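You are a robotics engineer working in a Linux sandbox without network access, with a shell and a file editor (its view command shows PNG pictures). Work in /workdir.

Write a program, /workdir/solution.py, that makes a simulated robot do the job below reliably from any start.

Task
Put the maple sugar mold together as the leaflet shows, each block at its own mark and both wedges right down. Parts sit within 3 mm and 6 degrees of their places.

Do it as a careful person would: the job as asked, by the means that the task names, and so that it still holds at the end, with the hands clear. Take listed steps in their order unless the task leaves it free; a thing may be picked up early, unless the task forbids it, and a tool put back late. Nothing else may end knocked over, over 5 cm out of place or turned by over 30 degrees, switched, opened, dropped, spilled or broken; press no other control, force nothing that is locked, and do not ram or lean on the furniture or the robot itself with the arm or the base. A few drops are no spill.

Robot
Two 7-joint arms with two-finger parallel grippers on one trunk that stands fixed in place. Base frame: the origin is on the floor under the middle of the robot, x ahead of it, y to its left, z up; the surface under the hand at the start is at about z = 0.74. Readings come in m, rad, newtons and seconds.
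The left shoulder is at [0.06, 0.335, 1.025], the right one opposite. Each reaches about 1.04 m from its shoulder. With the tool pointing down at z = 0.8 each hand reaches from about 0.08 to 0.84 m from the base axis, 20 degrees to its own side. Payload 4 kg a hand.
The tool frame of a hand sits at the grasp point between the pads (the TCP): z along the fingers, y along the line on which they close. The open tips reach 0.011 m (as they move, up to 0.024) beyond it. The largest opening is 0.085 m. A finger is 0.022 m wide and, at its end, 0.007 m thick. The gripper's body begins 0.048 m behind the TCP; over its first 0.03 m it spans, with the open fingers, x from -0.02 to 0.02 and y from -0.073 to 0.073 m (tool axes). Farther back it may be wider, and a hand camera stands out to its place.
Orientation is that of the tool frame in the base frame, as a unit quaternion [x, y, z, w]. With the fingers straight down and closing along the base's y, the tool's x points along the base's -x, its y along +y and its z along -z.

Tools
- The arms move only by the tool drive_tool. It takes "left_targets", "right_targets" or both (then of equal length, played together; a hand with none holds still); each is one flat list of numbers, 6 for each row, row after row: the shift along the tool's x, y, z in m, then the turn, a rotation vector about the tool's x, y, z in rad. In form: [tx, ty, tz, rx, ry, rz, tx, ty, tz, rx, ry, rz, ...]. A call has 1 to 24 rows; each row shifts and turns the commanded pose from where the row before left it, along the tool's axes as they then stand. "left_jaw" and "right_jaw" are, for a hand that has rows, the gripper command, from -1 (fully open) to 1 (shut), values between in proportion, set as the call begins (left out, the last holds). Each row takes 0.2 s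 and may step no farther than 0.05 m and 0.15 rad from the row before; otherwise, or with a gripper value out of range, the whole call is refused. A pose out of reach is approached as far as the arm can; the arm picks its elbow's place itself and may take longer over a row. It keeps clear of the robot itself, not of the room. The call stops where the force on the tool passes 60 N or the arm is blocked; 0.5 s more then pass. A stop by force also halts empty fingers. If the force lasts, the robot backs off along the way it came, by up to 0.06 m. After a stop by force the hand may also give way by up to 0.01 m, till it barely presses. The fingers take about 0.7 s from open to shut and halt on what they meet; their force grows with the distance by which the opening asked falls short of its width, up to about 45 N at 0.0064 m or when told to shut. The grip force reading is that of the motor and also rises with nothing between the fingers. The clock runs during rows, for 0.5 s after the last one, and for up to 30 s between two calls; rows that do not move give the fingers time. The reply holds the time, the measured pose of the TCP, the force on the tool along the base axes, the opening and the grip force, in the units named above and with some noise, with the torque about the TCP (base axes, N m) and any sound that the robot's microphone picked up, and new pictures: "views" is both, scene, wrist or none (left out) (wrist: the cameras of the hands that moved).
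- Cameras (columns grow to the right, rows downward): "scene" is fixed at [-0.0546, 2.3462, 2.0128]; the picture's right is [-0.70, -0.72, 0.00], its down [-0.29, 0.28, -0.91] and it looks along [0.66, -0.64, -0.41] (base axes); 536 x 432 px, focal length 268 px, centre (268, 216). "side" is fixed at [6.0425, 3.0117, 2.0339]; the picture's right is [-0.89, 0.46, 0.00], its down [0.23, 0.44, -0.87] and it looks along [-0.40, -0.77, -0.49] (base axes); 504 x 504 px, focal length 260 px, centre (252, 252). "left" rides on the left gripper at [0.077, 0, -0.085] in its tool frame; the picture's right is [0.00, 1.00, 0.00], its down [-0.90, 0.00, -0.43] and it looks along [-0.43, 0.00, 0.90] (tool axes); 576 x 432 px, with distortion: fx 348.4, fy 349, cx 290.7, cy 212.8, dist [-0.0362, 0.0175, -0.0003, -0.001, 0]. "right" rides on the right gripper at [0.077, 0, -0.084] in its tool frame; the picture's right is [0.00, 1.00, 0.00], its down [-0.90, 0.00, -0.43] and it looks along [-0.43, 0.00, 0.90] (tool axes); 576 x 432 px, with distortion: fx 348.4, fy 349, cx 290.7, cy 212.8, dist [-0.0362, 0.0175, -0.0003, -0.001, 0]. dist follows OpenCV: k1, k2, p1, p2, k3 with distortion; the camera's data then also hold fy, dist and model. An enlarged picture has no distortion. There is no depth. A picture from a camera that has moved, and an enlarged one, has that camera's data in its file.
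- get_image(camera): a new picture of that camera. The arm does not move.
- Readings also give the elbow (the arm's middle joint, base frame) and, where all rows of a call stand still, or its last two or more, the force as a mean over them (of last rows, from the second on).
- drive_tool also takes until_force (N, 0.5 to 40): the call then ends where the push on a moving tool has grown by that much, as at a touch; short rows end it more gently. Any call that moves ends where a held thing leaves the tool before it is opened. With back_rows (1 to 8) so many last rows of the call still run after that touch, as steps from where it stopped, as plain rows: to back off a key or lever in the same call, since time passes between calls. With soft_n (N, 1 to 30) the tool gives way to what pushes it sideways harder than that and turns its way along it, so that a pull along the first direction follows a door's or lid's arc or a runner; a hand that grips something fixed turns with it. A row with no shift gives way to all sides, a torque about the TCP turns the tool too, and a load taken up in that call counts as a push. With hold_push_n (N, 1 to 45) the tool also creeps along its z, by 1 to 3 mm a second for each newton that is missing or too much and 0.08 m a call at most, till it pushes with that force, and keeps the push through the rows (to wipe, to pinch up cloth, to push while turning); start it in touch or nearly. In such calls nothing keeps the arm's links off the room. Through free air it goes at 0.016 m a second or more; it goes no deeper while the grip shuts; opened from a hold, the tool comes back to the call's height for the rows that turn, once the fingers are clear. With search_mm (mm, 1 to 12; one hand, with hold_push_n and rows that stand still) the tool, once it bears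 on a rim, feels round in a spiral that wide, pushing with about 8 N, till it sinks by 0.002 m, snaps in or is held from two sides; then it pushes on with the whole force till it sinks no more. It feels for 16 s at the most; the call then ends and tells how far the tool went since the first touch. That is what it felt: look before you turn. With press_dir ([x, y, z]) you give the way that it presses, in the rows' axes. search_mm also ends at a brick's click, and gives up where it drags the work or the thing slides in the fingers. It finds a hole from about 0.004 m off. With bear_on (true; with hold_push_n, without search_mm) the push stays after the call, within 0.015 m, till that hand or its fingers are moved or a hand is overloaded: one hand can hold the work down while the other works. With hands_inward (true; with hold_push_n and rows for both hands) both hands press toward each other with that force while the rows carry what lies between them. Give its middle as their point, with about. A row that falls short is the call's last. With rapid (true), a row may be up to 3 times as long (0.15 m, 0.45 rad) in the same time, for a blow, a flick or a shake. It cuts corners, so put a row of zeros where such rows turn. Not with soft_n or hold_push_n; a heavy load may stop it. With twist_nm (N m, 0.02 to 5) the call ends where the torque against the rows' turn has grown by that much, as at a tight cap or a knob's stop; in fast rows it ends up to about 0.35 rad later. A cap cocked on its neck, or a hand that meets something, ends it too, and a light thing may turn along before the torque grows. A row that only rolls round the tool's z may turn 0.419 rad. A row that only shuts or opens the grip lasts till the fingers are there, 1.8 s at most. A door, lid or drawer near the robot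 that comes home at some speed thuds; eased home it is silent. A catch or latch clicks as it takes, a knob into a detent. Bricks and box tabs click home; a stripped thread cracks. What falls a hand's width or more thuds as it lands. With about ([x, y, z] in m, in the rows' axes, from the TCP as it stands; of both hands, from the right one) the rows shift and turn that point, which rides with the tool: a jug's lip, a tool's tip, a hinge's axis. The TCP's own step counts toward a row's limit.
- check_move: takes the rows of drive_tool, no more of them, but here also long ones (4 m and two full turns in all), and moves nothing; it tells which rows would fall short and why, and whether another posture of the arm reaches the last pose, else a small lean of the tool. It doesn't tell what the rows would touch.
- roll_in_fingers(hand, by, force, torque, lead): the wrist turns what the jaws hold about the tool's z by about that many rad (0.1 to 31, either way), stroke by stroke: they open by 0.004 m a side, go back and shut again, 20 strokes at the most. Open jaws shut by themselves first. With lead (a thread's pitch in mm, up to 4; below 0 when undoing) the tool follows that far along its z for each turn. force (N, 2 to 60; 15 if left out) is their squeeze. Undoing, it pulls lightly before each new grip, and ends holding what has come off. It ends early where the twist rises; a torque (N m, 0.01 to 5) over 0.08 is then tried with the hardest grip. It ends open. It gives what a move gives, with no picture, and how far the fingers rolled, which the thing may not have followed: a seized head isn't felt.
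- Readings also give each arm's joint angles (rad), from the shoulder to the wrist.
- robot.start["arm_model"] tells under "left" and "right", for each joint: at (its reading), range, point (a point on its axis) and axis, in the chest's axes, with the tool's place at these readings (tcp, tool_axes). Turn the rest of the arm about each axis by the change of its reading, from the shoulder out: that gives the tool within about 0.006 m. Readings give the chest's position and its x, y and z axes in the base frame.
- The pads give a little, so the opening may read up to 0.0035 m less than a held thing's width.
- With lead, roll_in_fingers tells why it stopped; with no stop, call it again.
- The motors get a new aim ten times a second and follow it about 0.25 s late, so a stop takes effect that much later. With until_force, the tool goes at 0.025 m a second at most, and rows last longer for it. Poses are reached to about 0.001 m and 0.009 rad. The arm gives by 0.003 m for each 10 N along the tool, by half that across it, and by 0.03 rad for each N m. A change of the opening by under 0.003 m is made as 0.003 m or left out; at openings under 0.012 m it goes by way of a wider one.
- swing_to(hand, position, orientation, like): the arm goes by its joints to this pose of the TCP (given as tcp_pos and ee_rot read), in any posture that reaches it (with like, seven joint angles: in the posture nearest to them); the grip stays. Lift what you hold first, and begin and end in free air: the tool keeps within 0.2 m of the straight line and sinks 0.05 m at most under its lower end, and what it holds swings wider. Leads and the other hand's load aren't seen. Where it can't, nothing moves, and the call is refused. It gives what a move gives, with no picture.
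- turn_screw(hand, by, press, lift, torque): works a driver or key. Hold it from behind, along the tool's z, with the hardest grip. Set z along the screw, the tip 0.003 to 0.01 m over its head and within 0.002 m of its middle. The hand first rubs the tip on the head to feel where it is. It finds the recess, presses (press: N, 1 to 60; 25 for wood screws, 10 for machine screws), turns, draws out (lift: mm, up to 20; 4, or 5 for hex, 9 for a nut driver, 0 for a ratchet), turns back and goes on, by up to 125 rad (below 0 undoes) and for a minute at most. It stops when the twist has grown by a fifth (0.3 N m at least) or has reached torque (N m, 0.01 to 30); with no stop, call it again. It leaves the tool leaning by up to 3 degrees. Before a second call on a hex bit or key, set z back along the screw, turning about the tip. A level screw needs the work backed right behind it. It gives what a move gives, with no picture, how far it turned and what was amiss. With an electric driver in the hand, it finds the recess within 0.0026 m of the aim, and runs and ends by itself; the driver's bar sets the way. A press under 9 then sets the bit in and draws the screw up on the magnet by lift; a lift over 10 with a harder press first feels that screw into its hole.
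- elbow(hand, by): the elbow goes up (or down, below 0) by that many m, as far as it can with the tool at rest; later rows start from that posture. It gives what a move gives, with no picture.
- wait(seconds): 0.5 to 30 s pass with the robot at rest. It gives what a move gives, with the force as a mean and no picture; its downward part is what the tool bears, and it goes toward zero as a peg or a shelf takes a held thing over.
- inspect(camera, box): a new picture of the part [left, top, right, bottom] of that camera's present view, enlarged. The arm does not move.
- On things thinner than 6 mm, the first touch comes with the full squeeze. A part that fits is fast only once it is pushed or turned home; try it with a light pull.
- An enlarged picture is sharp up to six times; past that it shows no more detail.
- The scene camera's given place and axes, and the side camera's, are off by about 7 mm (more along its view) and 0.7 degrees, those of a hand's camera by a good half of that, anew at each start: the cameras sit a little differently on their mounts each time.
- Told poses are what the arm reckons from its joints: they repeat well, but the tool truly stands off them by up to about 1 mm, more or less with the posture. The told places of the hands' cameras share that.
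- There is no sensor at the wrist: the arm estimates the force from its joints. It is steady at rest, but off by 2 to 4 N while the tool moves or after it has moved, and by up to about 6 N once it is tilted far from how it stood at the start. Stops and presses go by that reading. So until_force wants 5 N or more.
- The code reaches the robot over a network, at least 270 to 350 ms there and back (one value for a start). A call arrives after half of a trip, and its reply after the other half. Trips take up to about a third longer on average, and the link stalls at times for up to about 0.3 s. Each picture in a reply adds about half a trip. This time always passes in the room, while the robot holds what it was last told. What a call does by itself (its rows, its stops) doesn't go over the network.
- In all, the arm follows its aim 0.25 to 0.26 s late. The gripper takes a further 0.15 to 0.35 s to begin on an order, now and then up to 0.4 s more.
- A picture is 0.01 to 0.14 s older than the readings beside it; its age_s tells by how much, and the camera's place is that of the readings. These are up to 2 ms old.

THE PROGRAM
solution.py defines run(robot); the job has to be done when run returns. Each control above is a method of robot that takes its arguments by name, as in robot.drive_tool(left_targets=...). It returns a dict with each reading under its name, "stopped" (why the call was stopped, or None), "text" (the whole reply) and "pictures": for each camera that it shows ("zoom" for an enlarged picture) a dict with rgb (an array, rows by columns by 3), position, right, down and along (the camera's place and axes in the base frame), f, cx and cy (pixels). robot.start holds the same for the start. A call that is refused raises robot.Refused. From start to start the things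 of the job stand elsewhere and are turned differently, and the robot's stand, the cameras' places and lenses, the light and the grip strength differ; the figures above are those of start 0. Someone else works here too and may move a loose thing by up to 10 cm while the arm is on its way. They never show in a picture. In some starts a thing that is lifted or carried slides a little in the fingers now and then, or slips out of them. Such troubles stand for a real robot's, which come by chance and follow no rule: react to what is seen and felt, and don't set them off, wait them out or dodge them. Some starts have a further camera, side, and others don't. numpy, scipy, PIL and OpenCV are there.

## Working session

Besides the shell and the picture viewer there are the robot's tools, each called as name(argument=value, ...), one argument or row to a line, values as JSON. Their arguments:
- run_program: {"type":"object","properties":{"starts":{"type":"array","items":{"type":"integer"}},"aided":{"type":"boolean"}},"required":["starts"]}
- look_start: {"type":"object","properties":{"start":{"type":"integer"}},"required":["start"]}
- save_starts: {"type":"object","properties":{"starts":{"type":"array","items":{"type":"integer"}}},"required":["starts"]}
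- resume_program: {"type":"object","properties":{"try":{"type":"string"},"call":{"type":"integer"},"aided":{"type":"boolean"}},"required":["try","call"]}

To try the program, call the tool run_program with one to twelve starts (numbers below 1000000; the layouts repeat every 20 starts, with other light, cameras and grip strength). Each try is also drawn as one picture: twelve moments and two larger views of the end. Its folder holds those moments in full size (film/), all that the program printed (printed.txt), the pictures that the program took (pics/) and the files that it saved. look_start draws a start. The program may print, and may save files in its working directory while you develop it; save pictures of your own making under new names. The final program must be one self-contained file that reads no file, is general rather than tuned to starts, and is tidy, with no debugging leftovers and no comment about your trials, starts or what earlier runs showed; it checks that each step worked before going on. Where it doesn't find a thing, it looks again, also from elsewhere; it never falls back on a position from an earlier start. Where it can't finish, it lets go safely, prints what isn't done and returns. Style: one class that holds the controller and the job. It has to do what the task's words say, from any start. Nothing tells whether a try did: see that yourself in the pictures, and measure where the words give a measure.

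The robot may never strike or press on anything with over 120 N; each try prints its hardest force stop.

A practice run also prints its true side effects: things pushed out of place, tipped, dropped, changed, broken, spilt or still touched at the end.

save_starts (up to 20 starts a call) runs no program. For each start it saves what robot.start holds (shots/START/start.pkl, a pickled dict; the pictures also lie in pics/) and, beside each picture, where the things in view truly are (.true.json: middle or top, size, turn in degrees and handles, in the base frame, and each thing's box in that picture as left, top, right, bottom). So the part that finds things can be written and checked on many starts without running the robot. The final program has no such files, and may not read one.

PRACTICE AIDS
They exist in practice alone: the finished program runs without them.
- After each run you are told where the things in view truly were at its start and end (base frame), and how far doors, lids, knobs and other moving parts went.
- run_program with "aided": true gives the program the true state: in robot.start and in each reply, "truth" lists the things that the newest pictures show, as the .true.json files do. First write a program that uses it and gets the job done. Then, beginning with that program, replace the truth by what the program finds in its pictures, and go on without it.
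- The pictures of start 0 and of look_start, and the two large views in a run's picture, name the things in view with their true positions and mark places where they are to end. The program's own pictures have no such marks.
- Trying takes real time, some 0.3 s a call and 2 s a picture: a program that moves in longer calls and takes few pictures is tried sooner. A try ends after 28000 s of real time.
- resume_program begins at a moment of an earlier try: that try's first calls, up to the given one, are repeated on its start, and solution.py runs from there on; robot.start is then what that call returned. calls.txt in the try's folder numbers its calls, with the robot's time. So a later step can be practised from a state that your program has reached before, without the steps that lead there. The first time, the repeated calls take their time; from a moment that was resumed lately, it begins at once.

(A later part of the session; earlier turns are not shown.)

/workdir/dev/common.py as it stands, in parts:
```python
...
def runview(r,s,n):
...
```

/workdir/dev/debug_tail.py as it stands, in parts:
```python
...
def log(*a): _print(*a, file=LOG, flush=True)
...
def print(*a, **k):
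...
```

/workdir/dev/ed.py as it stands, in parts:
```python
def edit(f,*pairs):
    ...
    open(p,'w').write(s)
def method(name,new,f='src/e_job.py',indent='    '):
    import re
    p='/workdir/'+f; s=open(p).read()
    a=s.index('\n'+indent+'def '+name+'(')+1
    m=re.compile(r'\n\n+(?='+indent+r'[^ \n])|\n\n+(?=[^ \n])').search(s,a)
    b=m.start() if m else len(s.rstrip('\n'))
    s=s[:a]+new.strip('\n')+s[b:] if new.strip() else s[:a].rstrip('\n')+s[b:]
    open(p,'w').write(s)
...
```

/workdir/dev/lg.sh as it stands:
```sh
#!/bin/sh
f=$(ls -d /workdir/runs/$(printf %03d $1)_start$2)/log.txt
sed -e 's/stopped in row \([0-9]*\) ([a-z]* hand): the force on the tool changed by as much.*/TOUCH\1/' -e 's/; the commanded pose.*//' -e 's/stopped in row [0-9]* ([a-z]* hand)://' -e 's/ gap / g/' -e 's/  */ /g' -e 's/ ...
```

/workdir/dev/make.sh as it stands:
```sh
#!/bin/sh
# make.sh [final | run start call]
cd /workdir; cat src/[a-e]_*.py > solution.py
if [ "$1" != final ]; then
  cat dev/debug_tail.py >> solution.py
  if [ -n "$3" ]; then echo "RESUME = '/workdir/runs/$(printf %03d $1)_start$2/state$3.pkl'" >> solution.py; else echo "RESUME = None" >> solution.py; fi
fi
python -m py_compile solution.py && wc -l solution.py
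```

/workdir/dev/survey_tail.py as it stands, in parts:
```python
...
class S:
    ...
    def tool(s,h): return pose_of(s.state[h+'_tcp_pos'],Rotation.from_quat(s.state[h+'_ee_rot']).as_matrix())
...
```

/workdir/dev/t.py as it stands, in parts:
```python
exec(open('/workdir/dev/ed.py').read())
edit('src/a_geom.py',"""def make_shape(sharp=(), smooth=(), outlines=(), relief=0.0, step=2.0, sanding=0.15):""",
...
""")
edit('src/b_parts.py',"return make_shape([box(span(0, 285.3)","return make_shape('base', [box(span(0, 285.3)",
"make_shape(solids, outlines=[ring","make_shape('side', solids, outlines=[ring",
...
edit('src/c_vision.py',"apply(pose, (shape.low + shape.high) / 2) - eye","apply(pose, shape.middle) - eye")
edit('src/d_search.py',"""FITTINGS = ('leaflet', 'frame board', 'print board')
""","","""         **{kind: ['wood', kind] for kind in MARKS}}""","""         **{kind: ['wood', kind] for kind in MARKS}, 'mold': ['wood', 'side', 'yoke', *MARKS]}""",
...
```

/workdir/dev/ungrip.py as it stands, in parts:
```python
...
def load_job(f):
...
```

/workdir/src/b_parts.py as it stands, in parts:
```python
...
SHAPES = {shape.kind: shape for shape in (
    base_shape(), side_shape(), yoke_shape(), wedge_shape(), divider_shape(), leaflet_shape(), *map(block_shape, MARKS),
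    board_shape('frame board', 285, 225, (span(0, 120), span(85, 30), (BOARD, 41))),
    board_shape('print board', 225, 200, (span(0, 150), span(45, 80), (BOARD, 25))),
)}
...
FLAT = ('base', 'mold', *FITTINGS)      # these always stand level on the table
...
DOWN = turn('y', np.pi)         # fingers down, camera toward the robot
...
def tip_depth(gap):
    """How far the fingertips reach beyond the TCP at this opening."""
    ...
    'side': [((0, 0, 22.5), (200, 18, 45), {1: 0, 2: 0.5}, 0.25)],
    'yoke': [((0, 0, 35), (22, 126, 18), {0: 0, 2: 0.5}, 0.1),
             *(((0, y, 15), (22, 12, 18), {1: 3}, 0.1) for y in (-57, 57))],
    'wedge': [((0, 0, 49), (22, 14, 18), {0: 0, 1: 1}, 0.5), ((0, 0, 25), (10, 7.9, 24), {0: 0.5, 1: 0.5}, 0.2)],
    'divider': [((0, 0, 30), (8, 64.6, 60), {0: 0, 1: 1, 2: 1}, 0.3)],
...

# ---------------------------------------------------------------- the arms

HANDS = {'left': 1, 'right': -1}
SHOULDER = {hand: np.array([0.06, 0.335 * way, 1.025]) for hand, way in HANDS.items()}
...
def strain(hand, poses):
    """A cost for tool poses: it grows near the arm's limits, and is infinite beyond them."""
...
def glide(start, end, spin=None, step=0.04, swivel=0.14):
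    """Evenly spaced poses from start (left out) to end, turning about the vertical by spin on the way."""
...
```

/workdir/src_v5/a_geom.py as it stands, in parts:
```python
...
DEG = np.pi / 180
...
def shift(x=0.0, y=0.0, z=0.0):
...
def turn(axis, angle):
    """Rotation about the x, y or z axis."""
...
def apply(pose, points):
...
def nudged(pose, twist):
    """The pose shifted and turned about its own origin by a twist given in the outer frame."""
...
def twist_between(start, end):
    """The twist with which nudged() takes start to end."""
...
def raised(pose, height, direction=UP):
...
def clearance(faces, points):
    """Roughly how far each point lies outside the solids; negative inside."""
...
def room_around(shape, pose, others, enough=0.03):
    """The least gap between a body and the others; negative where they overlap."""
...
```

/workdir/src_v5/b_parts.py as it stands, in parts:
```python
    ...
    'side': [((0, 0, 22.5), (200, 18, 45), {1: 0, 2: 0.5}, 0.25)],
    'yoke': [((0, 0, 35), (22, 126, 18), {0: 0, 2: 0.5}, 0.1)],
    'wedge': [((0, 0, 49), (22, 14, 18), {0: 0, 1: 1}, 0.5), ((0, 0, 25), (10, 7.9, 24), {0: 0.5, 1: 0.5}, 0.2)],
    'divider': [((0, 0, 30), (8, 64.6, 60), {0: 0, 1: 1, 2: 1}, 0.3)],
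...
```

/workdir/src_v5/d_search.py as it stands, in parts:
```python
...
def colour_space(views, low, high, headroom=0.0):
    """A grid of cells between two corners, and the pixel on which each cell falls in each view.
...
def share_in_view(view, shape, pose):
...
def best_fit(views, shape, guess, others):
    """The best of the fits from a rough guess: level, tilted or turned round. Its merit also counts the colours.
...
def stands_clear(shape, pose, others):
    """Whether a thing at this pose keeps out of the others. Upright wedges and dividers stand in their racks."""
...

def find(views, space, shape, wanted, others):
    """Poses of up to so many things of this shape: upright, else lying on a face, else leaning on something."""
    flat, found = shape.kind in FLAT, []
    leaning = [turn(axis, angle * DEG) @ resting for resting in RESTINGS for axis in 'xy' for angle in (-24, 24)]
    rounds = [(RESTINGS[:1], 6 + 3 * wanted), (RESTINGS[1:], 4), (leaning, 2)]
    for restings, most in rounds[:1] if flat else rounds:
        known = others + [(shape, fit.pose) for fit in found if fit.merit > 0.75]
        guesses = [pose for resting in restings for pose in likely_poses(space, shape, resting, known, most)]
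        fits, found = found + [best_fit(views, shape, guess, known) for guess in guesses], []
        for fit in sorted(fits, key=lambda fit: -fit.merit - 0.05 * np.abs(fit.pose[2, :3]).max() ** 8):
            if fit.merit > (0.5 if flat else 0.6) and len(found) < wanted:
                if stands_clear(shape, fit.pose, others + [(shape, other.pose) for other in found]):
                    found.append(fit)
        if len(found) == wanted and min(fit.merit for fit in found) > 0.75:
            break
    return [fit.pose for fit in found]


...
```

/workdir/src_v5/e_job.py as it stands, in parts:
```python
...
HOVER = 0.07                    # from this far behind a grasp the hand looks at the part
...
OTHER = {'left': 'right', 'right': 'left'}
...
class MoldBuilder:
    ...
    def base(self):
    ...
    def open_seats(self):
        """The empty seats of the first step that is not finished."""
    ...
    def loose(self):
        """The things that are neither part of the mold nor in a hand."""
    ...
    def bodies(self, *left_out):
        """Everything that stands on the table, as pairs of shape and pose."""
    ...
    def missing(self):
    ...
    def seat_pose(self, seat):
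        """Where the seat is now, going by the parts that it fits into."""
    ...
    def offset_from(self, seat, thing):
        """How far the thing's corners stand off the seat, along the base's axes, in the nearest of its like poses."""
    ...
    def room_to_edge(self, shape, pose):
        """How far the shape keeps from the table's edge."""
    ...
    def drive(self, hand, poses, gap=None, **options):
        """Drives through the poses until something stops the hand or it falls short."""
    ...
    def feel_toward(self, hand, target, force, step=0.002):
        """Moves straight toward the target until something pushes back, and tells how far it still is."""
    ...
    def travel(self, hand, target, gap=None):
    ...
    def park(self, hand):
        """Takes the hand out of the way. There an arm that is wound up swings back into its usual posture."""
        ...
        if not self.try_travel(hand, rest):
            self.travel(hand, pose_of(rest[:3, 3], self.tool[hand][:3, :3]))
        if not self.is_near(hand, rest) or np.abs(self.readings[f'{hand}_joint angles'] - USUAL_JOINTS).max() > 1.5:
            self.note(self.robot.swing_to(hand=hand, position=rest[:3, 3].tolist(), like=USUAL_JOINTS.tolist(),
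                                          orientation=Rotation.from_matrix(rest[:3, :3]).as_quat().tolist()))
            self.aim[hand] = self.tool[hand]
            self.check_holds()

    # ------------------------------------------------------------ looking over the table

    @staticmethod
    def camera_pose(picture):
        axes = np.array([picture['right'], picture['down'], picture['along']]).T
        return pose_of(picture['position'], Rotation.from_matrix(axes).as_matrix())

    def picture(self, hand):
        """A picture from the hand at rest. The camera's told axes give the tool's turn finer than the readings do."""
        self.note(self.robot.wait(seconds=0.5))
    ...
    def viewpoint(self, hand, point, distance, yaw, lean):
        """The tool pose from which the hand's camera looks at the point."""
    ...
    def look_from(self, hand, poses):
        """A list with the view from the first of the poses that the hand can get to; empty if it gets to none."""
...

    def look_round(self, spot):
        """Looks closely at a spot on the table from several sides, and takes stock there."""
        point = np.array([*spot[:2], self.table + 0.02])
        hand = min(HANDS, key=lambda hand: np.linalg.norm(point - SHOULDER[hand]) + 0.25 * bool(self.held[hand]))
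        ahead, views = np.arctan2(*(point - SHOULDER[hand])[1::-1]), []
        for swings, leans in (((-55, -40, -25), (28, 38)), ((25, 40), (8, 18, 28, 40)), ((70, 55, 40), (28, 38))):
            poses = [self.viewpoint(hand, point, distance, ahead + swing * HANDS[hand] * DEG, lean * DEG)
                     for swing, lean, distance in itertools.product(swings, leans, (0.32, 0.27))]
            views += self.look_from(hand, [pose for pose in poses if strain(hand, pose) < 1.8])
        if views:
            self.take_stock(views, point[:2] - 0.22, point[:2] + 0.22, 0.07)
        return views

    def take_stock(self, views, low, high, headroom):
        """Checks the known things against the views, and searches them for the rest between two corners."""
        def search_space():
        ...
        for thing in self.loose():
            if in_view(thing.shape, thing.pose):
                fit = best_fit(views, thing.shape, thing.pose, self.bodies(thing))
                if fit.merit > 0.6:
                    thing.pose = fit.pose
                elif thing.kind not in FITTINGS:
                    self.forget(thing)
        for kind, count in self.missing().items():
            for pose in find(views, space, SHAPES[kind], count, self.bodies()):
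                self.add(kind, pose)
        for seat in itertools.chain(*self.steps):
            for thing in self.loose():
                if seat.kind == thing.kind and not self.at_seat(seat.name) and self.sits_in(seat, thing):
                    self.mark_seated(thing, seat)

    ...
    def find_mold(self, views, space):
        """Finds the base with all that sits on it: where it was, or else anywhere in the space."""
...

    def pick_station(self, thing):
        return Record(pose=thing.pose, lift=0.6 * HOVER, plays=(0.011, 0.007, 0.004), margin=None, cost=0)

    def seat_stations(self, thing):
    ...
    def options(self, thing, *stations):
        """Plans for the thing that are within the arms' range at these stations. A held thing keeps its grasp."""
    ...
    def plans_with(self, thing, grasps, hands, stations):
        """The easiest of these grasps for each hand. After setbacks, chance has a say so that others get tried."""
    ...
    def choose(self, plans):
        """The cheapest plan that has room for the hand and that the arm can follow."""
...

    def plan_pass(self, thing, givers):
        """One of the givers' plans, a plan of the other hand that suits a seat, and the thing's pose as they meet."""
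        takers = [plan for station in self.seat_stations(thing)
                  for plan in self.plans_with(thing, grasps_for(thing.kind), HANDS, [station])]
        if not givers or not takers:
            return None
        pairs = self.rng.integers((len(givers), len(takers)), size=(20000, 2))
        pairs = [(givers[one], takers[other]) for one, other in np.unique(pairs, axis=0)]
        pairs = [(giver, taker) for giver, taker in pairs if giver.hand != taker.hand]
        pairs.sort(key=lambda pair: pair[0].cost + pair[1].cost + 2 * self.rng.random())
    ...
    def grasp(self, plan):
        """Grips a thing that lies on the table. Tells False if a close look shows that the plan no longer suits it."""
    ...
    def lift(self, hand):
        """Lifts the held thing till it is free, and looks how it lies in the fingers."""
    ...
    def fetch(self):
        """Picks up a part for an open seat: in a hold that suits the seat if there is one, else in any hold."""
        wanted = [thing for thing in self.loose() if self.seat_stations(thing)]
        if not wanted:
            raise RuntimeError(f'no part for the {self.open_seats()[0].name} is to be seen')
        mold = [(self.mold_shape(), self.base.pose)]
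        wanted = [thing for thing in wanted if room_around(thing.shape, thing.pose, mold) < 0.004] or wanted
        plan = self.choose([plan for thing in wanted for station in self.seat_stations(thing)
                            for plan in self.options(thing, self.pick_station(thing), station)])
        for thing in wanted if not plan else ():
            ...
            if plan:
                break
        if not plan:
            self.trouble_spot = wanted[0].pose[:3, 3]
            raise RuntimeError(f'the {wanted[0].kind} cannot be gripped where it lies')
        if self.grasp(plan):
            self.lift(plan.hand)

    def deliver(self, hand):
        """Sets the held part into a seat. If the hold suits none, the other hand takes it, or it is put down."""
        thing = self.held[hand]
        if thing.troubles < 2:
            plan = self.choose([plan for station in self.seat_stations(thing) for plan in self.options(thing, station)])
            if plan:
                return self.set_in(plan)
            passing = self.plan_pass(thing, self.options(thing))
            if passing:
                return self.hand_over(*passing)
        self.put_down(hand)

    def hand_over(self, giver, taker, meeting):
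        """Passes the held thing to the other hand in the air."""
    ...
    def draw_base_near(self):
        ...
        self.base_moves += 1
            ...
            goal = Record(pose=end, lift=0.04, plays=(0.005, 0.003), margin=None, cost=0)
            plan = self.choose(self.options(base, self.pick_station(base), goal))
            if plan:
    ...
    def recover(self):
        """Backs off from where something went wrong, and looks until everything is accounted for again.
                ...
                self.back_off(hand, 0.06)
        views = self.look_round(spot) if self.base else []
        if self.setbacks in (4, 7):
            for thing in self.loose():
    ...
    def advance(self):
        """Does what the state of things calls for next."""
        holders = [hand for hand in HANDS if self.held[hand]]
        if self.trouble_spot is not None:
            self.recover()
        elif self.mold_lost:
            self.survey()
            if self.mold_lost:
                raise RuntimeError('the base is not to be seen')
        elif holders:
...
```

```bash
cd /workdir && python - <<'E'
exec(open('dev/ed.py').read())
edit('src/b_parts.py',"""    'yoke': [((0, 0, 35), (22, 126, 18), {0: 0, 2: 0.5}, 0.1),
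             *(((0, y, 15), (22, 12, 18), {1: 3}, 0.1) for y in (-57, 57))],
""","""    'yoke': [((0, 0, 35), (22, 126, 18), {0: 0, 2: 0.5}, 0.1)],
""","""# ---------------------------------------------------------------- the arms
""",'''def touches_on(shape, pose, rng, count=300):
    """Random tool poses, in the part's frame, at which the shut fingertips stand just over its top as it lies."""
    points = apply(pose, rng.uniform(shape.low, shape.high, (20 * count, 3)))
    points = points[clearance(shape.faces, apply(inverse(pose), points)) < -0.003]
    points = points[points[:, 2] > points[:, 2].max() - 0.004]
    top, poses = apply(pose, shape.corners)[:, 2].max(), []
    for x, y, _ in rng.choice(points, count):
        lean = nudged(turn('z', rng.uniform(-np.pi, np.pi)), np.r_[0, 0, 0, rng.normal(size=2) * 0.2, 0])
        poses.append(inverse(pose) @ shift(x, y, top + 0.008) @ lean @ DOWN @ shift(z=-tip_depth(0)))
    offsets = np.linalg.norm(apply(np.array(poses), (0, 0, tip_depth(0))) - shape.middle, axis=-1)
    return Record(poses=np.array(poses), widths=np.zeros(count), costs=20 * offsets)


# ---------------------------------------------------------------- the arms
''')
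edit('src/b_parts.py',"""    offsets = np.linalg.norm(apply(np.array(poses), (0, 0, tip_depth(0))) - shape.middle, axis=-1)
    return Record(poses=np.array(poses), widths=np.zeros(count), costs=20 * offsets)
""","""    return Record(poses=np.array(poses), widths=np.zeros(count), costs=np.zeros(count))
""")
edit('src/e_job.py',"""        if not plan:
            self.trouble_spot = wanted[0].pose[:3, 3]
            raise RuntimeError(f'the {wanted[0].kind} cannot be gripped where it lies')
        if self.grasp(plan):
            self.lift(plan.hand)
""",'''        if not plan:
            self.trouble_spot = wanted[0].pose[:3, 3]
            self.draw_clear(wanted[0])
        elif self.grasp(plan):
            self.lift(plan.hand)

    def draw_clear(self, thing):
        """Presses the shut fingertips on a thing that is hemmed in, and draws it to where it can be gripped."""
        plan = self.plan_draw(thing) if self.setbacks else None
        if not plan:
            raise RuntimeError(f'the {thing.kind} cannot be gripped where it lies')
        hand, start, end = plan.hand, thing.pose, plan.stations[-1].pose
        self.travel(hand, raised(start @ plan.grasp, 0.02), 0)
        self.feel_toward(hand, raised(start @ plan.grasp, -0.02), 6)
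        way = glide(self.aim[hand], end @ inverse(start) @ self.aim[hand], step=0.004)
        self.drive(hand, way, hold_push_n=7, press_dir=(-self.tool[hand][2, :3]).tolist())
        self.drive(hand, glide(self.aim[hand], raised(self.tool[hand], 0.03), step=0.01))
        thing.pose, self.setbacks = end, self.setbacks + 1
''',"""    def plan_pass(self, thing, givers):
""",'''    def plan_draw(self, thing):
        """A plan to slide the thing under the shut fingertips along a clear line, at whose end it can be gripped."""
        others, touches = self.bodies(thing), touches_on(thing.shape, thing.pose, self.rng)
        for angle in self.rng.permutation(24) * 15 * DEG:
            poses = [raised(thing.pose, step, turn('z', angle)[:3, 0]) for step in np.linspace(0, 0.045, 4)]
            rooms = [room_around(thing.shape, raised(pose, 0.004), others) for pose in poses]
            if min(rooms) < min(rooms[0], 0.003) - 0.001 or self.room_to_edge(thing.shape, poses[-1]) < 0.02:
                continue
            if self.choose(self.options(thing, self.pick_station(poses[-1], margin=0.012))):
                stations = [Record(pose=pose, lift=0.02, plays=(0,), margin=None, cost=0) for pose in poses]
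                plan = self.choose(self.plans_with(thing, touches, HANDS, stations))
                if plan:
                    return plan
        return None

    def plan_pass(self, thing, givers):
''',"""    def pick_station(self, thing):
        return Record(pose=thing.pose, lift=0.6 * HOVER, plays=(0.011, 0.007, 0.004), margin=None, cost=0)
""","""    def pick_station(self, pose):
        return Record(pose=pose, lift=0.6 * HOVER, plays=(0.011, 0.007, 0.004), margin=None, cost=0)
""","self.pick_station(poses[-1], margin=0.012)","self.pick_station(poses[-1])")
s=open('src/e_job.py').read()
s=s.replace('self.pick_station(thing)','self.pick_station(thing.pose)').replace('self.pick_station(base)','self.pick_station(start)')
open('src/e_job.py','w').write(s)
E
grep -n "pick_station" src/e_job.py
cat > dev/ungrip2.py <<'E'
exec(open('/workdir/dev/ungrip.py').read().split("if __name__")[0])
import time
def test(job,t):
    t0=time.time(); p=job.plan_draw(t)
    print(t.kind, p and (p.hand,round(p.cost,2),(p.stations[-1].pose[:3,3]-t.pose[:3,3])*1e3,np.arccos(-(t.pose@p.grasp)[2,2])/DEG),'%.1fs'%(time.time()-t0))
job=load_job('/workdir/runs/025_start105/state648.pkl')
test(job,[t for t in job.loose() if t.kind=='yoke'][0])
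for f,i,pose in pickle.load(open('/workdir/dev/bad.pkl','rb')):
    job=load_job(f); job.things[i].pose=pose; job.held=dict.fromkeys(HANDS); test(job,job.things[i])
E
python dev/ungrip2.py
```

```text
472:    def pick_station(self, pose):
565:            if self.choose(self.options(thing, self.pick_station(poses[-1]))):
680:                            for plan in self.options(thing, self.pick_station(thing.pose), station)])
682:            picks = self.options(thing, self.pick_station(thing.pose))
798:        plan = self.choose(self.options(thing, self.pick_station(thing.pose)))
855:            plan = self.choose(self.options(base, self.pick_station(start), goal))
yoke ('left', np.float64(0.36), array([-38.97,  22.5 ,   0.  ]), np.float64(4.9474048970676545)) 1.3s
wedge ('left', np.float64(0.1), array([  0., -45.,   0.]), np.float64(2.13976710290199)) 0.5s
wedge ('left', np.float64(0.02), array([ 11.65, -43.47,   0.  ]), np.float64(0.7284690843081514)) 0.3s
wedge ('left', np.float64(0.03), array([ 11.65, -43.47,   0.  ]), np.float64(1.029997735407057)) 0.1s
wedge ('left', np.float64(0.03), array([-11.65, -43.47,   0.  ]), np.float64(0.9724295925797009)) 0.9s
wedge ('left', np.float64(0.12), array([ 11.65, -43.47,   0.  ]), np.float64(2.347341051238973)) 0.1s
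wedge ('left', np.float64(1.24), array([43.47, 11.65,  0.  ]), np.float64(9.377700967739743)) 0.1s
wedge ('left', np.float64(0.03), array([  0., -45.,   0.]), np.float64(1.0159943584227995)) 0.3s
wedge ('right', np.float64(0.0), array([ 11.65, -43.47,   0.  ]), np.float64(0.1357503056677669)) 0.1s
```

```bash
cd /workdir && python - <<'E'
exec(open('dev/ed.py').read())
edit('src/e_job.py',"""            self.draw_clear(wanted[0])
        elif self.grasp(plan):
""","""            self.draw_clear(wanted[0])
            raise RuntimeError(f'the {wanted[0].kind} could not be gripped where it lay')
        if self.grasp(plan):
""")
method('draw_clear','''
    def draw_clear(self, thing):
        """Presses the shut fingertips on a thing that is hemmed in, and draws it to where it can be gripped."""
        plan = self.plan_draw(thing)
        if plan:
            hand, start, end = plan.hand, thing.pose, plan.stations[-1].pose
            self.travel(hand, raised(start @ plan.grasp, 0.02), 0)
            self.feel_toward(hand, raised(start @ plan.grasp, -0.02), 6)
            way = glide(self.aim[hand], end @ inverse(start) @ self.aim[hand], step=0.004)
            self.drive(hand, way, hold_push_n=7, press_dir=(-self.tool[hand][2, :3]).tolist())
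            self.drive(hand, glide(self.aim[hand], raised(self.tool[hand], 0.03), step=0.01))
            thing.pose = end
''')
method('look_round','''
    def look_round(self, spot):
        """Looks closely at a spot on the table from several sides, and takes stock there."""
        point, views = np.array([*spot[:2], self.table + 0.02]), []
        sides = (((-55, -40, -25), (28, 38)), ((25, 40), (8, 18, 28, 40)), ((70, 55, 40), (28, 38)))
        for hand in sorted(HANDS, key=lambda hand: np.linalg.norm(point - SHOULDER[hand]) + bool(self.held[hand]) / 4):
            ahead = np.arctan2(*(point - SHOULDER[hand])[1::-1])
            for swings, leans in sides if len(views) < 2 else ():
                poses = [self.viewpoint(hand, point, distance, ahead + swing * HANDS[hand] * DEG, lean * DEG)
                         for swing, lean, distance in itertools.product(swings, leans, (0.32, 0.27))]
                views += self.look_from(hand, [pose for pose in poses if strain(hand, pose) < 1.8])
        if views:
            self.take_stock(views, point[:2] - 0.22, point[:2] + 0.22, 0.07)
        return views
''')
edit('src/e_job.py',"""            for pose in find(views, space, SHAPES[kind], count, self.bodies()):
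""","""            seats = [self.seat_pose(seat) for seat in self.open_seats() if seat.kind == kind]
            hints = [raised(pose, height) for pose in seats for height in (0, 0.012, 0.024)]
            for pose in find(views, space, SHAPES[kind], count, self.bodies(), hints):
""","""    # ------------------------------------------------------------ looking over the table
""",'''    def unwind(self):
        """Parks an arm whose wrist has flipped over, and so brings it back into its usual posture."""
        for hand in (self.active, OTHER[self.active]):
            if self.readings[f'{hand}_joint angles'][5] < 0:
                self.park(hand)

    # ------------------------------------------------------------ looking over the table
''',"""        views = self.look_round(spot) if self.base else []
""","""        self.unwind()
        views = self.look_round(spot) if self.base else []
""","""        holders = [hand for hand in HANDS if self.held[hand]]
        if self.trouble_spot is not None:
            self.recover()
        elif self.mold_lost:
""","""        if self.trouble_spot is not None:
            return self.recover()
        self.unwind()
        holders = [hand for hand in HANDS if self.held[hand]]
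        if self.mold_lost:
""")
edit('src/d_search.py','''def find(views, space, shape, wanted, others):
    """Poses of up to so many things of this shape: upright, else lying on a face, else leaning on something."""
    flat, found = shape.kind in FLAT, []
''','''def find(views, space, shape, wanted, others, hints=()):
    """Poses of up to so many things of this shape: upright, else lying on a face, else leaning on something.

    The hints are poses that are tried as well, for places where the colours would not give the thing away.
    """
    flat, found = shape.kind in FLAT, [best_fit(views, shape, hint, others) for hint in hints]
''')
E
cat > dev/hint.py <<'E'
exec(open('/workdir/dev/ungrip.py').read().split("if __name__")[0])
job=load_job('/workdir/runs/025_start101/state820.pkl')
V=[runview(25,101,n) for n in (98,99,100)]
job.take_stock(V,np.array([.35,-.3]),np.array([.79,.14]),.07)
print(job.missing(),[(t.kind,t.seat and t.seat.name) for t in job.things if t.kind=='divider'])
s=[s for s in job.steps[2] if 'star' in s.name][0]
for t in job.things:
    if t.kind=='divider' and not t.seat: print(job.offset_from(s,t)*1e3)
for h in (0,.012,.024):
    f=best_fit(V,SHAPES['divider'],raised(job.seat_pose(s),h),[b for b in job.bodies() if b[1] is not job.things[-1].pose]); print(h,f.merit,f.support,f.count,twist_between(job.seat_pose(s),f.pose)*1e3)
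E
python dev/hint.py
```

```text
{} [('divider', 'divider after the tree'), ('divider', 'divider after the heart'), ('divider', 'divider after the star')]
0 0.7811530687331729 0.8415985817253633 465 [  1.06   0.04   0.61  -1.51 -18.3   -6.39]
0.012 0.7731741230528364 0.832253282086771 460 [ 0.73  0.02  0.63 -2.2  -4.34 -1.27]
0.024 0.7680434556488884 0.8258254232707468 469 [ 0.8  -0.03  0.8  -2.42 -6.08 -3.4 ]
```

```bash
cd /workdir && cat > dev/hint2.py <<'E'
exec(open('/workdir/dev/ungrip.py').read().split("if __name__")[0])
import re
for d in sorted(glob.glob('/workdir/runs/025_start*')+glob.glob('/workdir/runs/02[01]_start*')):
    r,s=int(d.split('/')[-1][:3]),int(d.split('start')[-1].split('_')[0]); Ls=open(d+'/log.txt').read().split('\n')
    for i,l in enumerate(Ls):
        if l=='RECOVER':
            cp=int(Ls[i-1].split()[1]); ns=[]
            for m in Ls[i:]:
                if m.startswith('STOCK'): break
                if m.startswith('  pic'): ns.append(int(m.split()[1]))
            job=load_job(d+'/state%d.pkl'%cp)
            if not job.open_seats() or (s==101 and cp>900) or (s==105 and cp>600): continue
            V=[runview(r,s,n) for n in ns]
            if len(V)<2: continue
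            sp=colour_space(V,(.4,0,.74),(.45,.05,.76))
            if sum(share_in_view(v,job.base.shape,job.base.pose) for v in V)>1.5: job.find_mold(V,sp)
            out=[]
            for seat in job.open_seats():
                fs=[best_fit(V,SHAPES[seat.kind],raised(job.seat_pose(seat),h),job.bodies()) for h in (0,.012,.024)]
                f=max(fs,key=lambda f:f.merit); out.append('%s %.2f%s'%(seat.kind,f.merit,'' if stands_clear(SHAPES[seat.kind],f.pose,job.bodies()) else 'x'))
            print(r,s,cp,list(job.missing()),out,flush=True)
E
timeout 560 python dev/hint2.py
```

```text
20 16 462 [] ['wedge -0.00x']
20 16 478 [] ['wedge -0.00x']
20 16 494 [] ['wedge -0.00x']
20 16 510 [] ['wedge -0.00x']
20 16 526 [] ['wedge -0.00x']
20 16 542 [] ['wedge -0.00x']
20 16 558 [] ['wedge -0.00x']
20 16 574 [] ['wedge -0.00x']
20 16 590 [] ['wedge -0.00x']
20 17 285 [] ['divider 0.46x', 'divider 0.42x', 'divider 0.40']
20 17 351 [] ['divider 0.44x', 'divider 0.48x']
20 22 55 [] ['tree 0.06', 'heart 0.14', 'star 0.10']
20 22 574 [] ['wedge 0.23x']
20 22 621 [] ['wedge 0.32x']
20 22 645 [] ['wedge -0.00x']
20 22 705 [] ['wedge 0.24x']
20 22 752 [] ['wedge 0.34x']
20 22 777 [] ['wedge -0.00x']
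20 22 832 [] ['wedge 0.23x']
20 22 879 [] ['wedge 0.30x']
20 22 904 [] ['wedge -0.00x']
20 22 958 [] ['wedge 0.34x']
20 22 1006 [] ['wedge 0.33x']
20 22 1032 [] ['wedge -0.00x']
20 22 1091 [] ['wedge 0.35x']
20 4 82 [] ['tree 0.10', 'heart 0.10', 'star 0.11']
20 4 291 ['divider'] ['divider 0.50x', 'divider 0.59x', 'divider -0.00']
20 4 518 [] ['wedge 0.17x', 'wedge 0.61x']
20 4 582 ['wedge'] ['wedge -0.00x']
21 28 905 [] ['yoke -0.00', 'yoke -0.00']
21 28 1120 [] ['yoke 0.13x']
21 28 1305 [] ['wedge 0.25x', 'wedge 0.25x']
21 28 1353 [] ['wedge 0.26x', 'wedge 0.27x']
21 28 1377 [] ['wedge -0.00x', 'wedge -0.00x']
21 28 1440 [] ['wedge 0.32x', 'wedge 0.24x']
21 28 1530 [] ['wedge 0.15x']
21 28 1600 [] ['wedge 0.07x']
21 28 1664 [] ['wedge 0.21x']
21 28 1728 [] ['wedge -0.00x']
21 28 1796 [] ['wedge -0.00x']
21 28 1865 [] ['wedge -0.00x']
21 28 1929 [] ['wedge -0.00x']
21 28 1994 [] ['wedge 0.15x']
21 28 2058 [] ['wedge -0.00x']
21 28 2124 [] ['wedge -0.00x']
21 28 2191 [] ['wedge -0.00x']Traceback (most recent call last):
  File "/workdir/dev/hint2.py", line 16, in <module>
    if sum(share_in_view(v,job.base.shape,job.base.pose) for v in V)>1.5: job.find_mold(V,sp)
       ~~~^^^^^^^^^^^^^^^^^^^^^^^^^^^^^^^^^^^^^^^^^^^^^^^^^^^^^^^^^^
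  File "/workdir/dev/hint2.py", line 16, in <genexpr>
    if sum(share_in_view(v,job.base.shape,job.base.pose) for v in V)>1.5: job.find_mold(V,sp)
                           ^^^^^^^^^^^^^^
AttributeError: 'NoneType' object has no attribute 'shape'
```

```bash
cd /workdir && python - <<'E'
exec(open('dev/ed.py').read())
edit('src/d_search.py',"""    flat, found = shape.kind in FLAT, [best_fit(views, shape, hint, others) for hint in hints]
""","""    flat, hinted = shape.kind in FLAT, (best_fit(views, shape, hint, others) for hint in hints)
    found = [fit for fit in hinted if fit.merit > 0.68]
""")
E
sed -i "s#+glob.glob('/workdir/runs/02\[01\]_start\*')##; s/if not job.open_seats() or/if not job.base or not job.missing() or not job.open_seats() or/" dev/hint2.py; timeout 560 python dev/hint2.py; dev/make.sh 25 105 648
```

```text
25 100 69 ['tree'] ['tree -0.00x', 'heart 0.07x', 'star -0.00x']
25 100 136 ['tree'] ['tree 0.02x', 'heart 0.26']
25 100 268 ['side'] ['side 0.16x', 'side 0.15x']
25 100 407 ['divider'] ['divider 0.53x', 'divider 0.40x', 'divider 0.45']
25 100 474 ['divider'] ['divider 0.51x', 'divider 0.37x']
25 101 85 ['tree'] ['tree 0.13x', 'heart 0.11', 'star 0.10x']
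25 101 820 ['divider'] ['divider 0.78']
25 103 153 ['tree'] ['tree -0.00x']
25 103 284 ['side'] ['side 0.16x']
25 103 318 ['side'] ['side 0.14x']
25 103 384 ['side'] ['side 0.15']
25 103 491 ['side'] ['side 0.21x']
25 105 68 ['star'] ['tree -0.00x', 'heart 0.23', 'star 0.15']
25 105 430 ['yoke'] ['yoke 0.23x']
25 105 467 ['yoke'] ['yoke -0.00']
25 106 307 ['divider'] ['divider 0.44x', 'divider 0.40x']
25 106 340 ['divider'] ['divider 0.39x', 'divider 0.49x']
25 106 532 ['divider'] ['divider 0.35x', 'divider 0.49x']
25 107 193 ['side'] ['side 0.13x', 'side 0.12x']
25 107 254 ['side'] ['side 0.14x', 'side 0.13x']
25 107 357 ['side'] ['side 0.17x']
1955 solution.py
```

resume_program(
  try="runs/025_start105",
  call=648,
)

```text
start 105: the program ran to its end; ended at 1486 s after 195 calls; force stops 0; side effects: none; picture: runs/026_start105/film.png
truly, at the start (base frame, m): mold base middle [0.571, -0.023, 0.771], turned -121.0 degrees; tree block middle [0.477, -0.336, 0.749], turned -53.0 degrees; heart block middle [0.557, -0.231, 0.76], turned -90.0 degrees; star block middle [0.557, -0.305, 0.76], turned -90.0 degrees; divider middle [0.66, -0.245, 0.783], turned -90.0 degrees; divider middle [0.66, -0.305, 0.783], turned -90.0 degrees; divider middle [0.66, -0.365, 0.783], turned -90.0 degrees; mold side middle [0.541, 0.339, 0.773], turned -100.0 degrees; yoke middle [0.739, 0.446, 0.768], turned -34.0 degrees; mold side middle [0.611, 0.433, 0.773], turned 71.0 degrees; yoke middle [0.639, 0.249, 0.773], turned -10.0 degrees; wedge middle [0.708, 0.275, 0.781], turned -100.0 degrees; mold print board middle [0.615, -0.305, 0.752], turned -90.0 degrees; mold frame board middle [0.63, 0.324, 0.76], turned -100.0 degrees
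truly, at the end (base frame, m): mold base middle [0.573, -0.022, 0.771], turned -121.0 degrees; tree block middle [0.605, 0.026, 0.767], turned -121.0 degrees; heart block middle [0.576, -0.024, 0.767], turned -121.0 degrees; star block middle [0.546, -0.074, 0.767], turned -121.0 degrees; divider middle [0.532, -0.098, 0.788], turned 59.0 degrees; divider middle [0.59, 0.001, 0.788], turned 59.0 degrees; divider middle [0.562, -0.048, 0.788], turned 59.0 degrees; mold side middle [0.608, -0.042, 0.78], turned 59.0 degrees; yoke middle [0.516, -0.119, 0.793], turned -120.0 degrees; wedge middle [0.59, 0.1, 0.804], turned -120.0 degrees; mold side middle [0.544, -0.005, 0.78], turned -120.0 degrees; yoke middle [0.63, 0.076, 0.793], turned -120.0 degrees; wedge middle [0.476, -0.095, 0.804], turned -120.0 degrees; mold print board middle [0.615, -0.306, 0.752], turned -90.0 degrees; mold frame board middle [0.63, 0.324, 0.76], turned -100.0 degrees; battery charger middle [0.51, 0.78, 0.89], turned 90.0 degrees
Setback: the yoke could not be gripped where it lay.
The mold is put together.
seated 12 t 1486.2 cpu 20 rail 0.34 edge 0.61
```

```bash
cd /workdir && ls -d runs/02[5-9]* && dev/lg.sh 26 105 | head -40 | cut -c1-190; awk 'length>120{print FILENAME": "FNR}' src/*.py
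```

```text
runs/025_start100
runs/025_start101
runs/025_start103
runs/025_start105
runs/025_start106
runs/025_start107
runs/026_start105
CHECKPOINT 649
CHOOSE none of 0 0.0s
 drive t1156 l 9 err [-0.4 -0.3 -0.7 -0.22 -0.29 0.06] F [-1.9 -1.2 -0.4] g84.8 q [-1.3 0.3 -1.3 1.8 0.3 1.2 1.9] est 2.2 el [0.08 0.45 1.43] 
PASS 2.5s none
CHOOSE none of 460 0.6s
CHOOSE yoke left [] cost 2.51 tip [-5.5 0. 35. ] dir [1. 0. 0.] w 18 [32.] lean [0.] of 800 0.5s
CHOOSE yoke left [] cost 0.33 tip [-19.89 -43.85 40.48] dir [1. -0. 0.02] w 0 [0. 0. 0. 0.] lean [1. 1. 1. 1.] of 431 0.2s
 drive t1166 l 14 err [-0.18 -0.87 -0.49 0.05 -0.18 0.03] F [-2.7 0.8 -0.8] g0.0 q [0.1 1.1 -0.6 1. 0.6 1.2 0.7] est 0.9 el [0.43 0.31 1.23] 
 drive t1170 l 20 err [-0.28 0.53 10.71 -0.02 -0.27 -0.13] F [-2.5 0.2 0.9] g0.0 uf6 TOUCH18
 drive t1174 l 12 err [3.12 -1.82 -0.3 -0.28 -0.37 -0. ] F [0. -3.4 4.4] g0.0 q [0. 1. -0.6 1.2 0.6 1.1 0.6] est 1.0 el [0.42 0.34 1.25] 
 drive t1175 l 3 err [0.2 1.1 -5.1 -0.2 0.3 0. ] F [-2. 0.2 -0.1] g0.0 
SAID Setback: the yoke could not be gripped where it lay.
 at fetch:1572 < advance:1800 < build:1816
CHECKPOINT 661
RECOVER
 drive t1177 l 6 err [0.04 -0.45 -0.2 -0. 0. -0. ] F [-3.3 -0.4 -1.1] g0.0 
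 drive t1184 l 24 err [-0.03 -0.49 0.13 0.42 -0.16 0.15] F [-1.9 -0.2 -0.9] g85.2 q [0.3 0.7 0. 1.2 -0. 1.2 -2. ] est -2.1 el [0.31 0.26 1.36] 
 drive t1185 l 1 err [0.07 -0.29 -0.27 0.4 -0.01 -0.01] F [-2. -0.4 -0.9] g85.2 
 pic 133 left
 drive t1194 l 24 err [0.3 -0.22 -0.59 0.07 0.1 -0.23] F [-1.1 -0.3 -1.1] g85.2 q [-0. 0.7 -0.7 1.2 0.4 1.3 0.6] est 0.9 el [0.34 0.35 1.34] 
 drive t1197 l 15 err [-0.23 -1.1 -0.82 0.23 -0.17 -0.1 ] F [-1.1 0.4 -1. ] g85.2 q [0. 1. -1.1 1. 0.7 1.7 2.3] est 2.7 el [0.4 0.34 1.27] 
 pic 134 left
 drive t1202 l 9 err [-0.27 -0.08 -0.37 0.16 -0.01 -0.02] F [-0.5 0.4 -0.8] g85.2 q [0.1 0.8 -0.9 1.1 0.7 1.4 1.4] est 1.8 el [0.37 0.3 1.31] 
 pic 135 left
 check ter the star None 0.95 69 [-0.2 -0.1 -1.2] [0.3 0.1 -1. ]
STOCK 3s missing {} lost False table 0.7395
 + yoke [587.41 155.58 751.27] [159. 89. 84.] 
CHECKPOINT 676
CHOOSE none of 0 0.0s
 drive t1212 l 13 err [-0.8 -0.7 0. 0.03 -0.25 0.31] F [-2. 0.7 0. ] g85.2 q [-1.2 0.2 -1.2 1.8 0.2 1.2 1.9] est 2.2 el [0.08 0.42 1.43] 
PASS 0.1s yoke left [] cost 2.94 tip [-1.5 24. 35. ] dir [1. 0. 0.] w 18 [40.] lean [1.] 
 -> yoke right ['star-end yoke'] cost 2.68 tip [0. -54. 29.5] dir [0. -0. -1.] w 22 [32.] lean [0.] 
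 at [0.46 0.16 0.81] [array([0.19, -0.69, -0.7 ]), array([-0.15, 0.69, -0.71])]
CHOOSE yoke left [] cost 2.94 tip [-1.5 24. 35. ] dir [1. 0. 0.] w 18 [40.] lean [1.] of 1 0.0s
 drive t1217 l 15 err [-0.26 -1.03 -0.7 0.15 0.37 -0.17] F [-2.6 -0.8 -1.7] g40.4 q [0.2 0.7 -0.2 1.5 0.2 1. -0.2] est -0.1 el [0.34 0.29 1.34] 
 pic 136 left
 see yoke 0.94 316 n5 [-1.04 0.19 -1.62 -0.33 -0.47 0.19]
 drive t1221 l 4 err [-0.67 -0.33 -0.33 0.14 -0.04 0.1 ] F [-1.5 -0.1 -0.4] g40.4 
 pic 137 left
 see yoke 0.95 270 n1 [-0.27 0.08 0.02 0. 0.02 -0.09]
```

```bash
cd /workdir && dev/make.sh && echo "DROPS = (3, dict(side=.1, divider=.1, yoke=.3, wedge=.6, tree=.05, heart=.05, star=.05))" >> solution.py && tail -3 solution.py
```

```text
1955 solution.py
    print('seated', sum(bool(t.seat) for t in job.things), 't', job.readings['t'], 'cpu %.0f' % time.process_time(), 'rail %.2f edge %.2f' % (STATE.rail, job.left_edge))
RESUME = None
DROPS = (3, dict(side=.1, divider=.1, yoke=.3, wedge=.6, tree=.05, heart=.05, star=.05))
```

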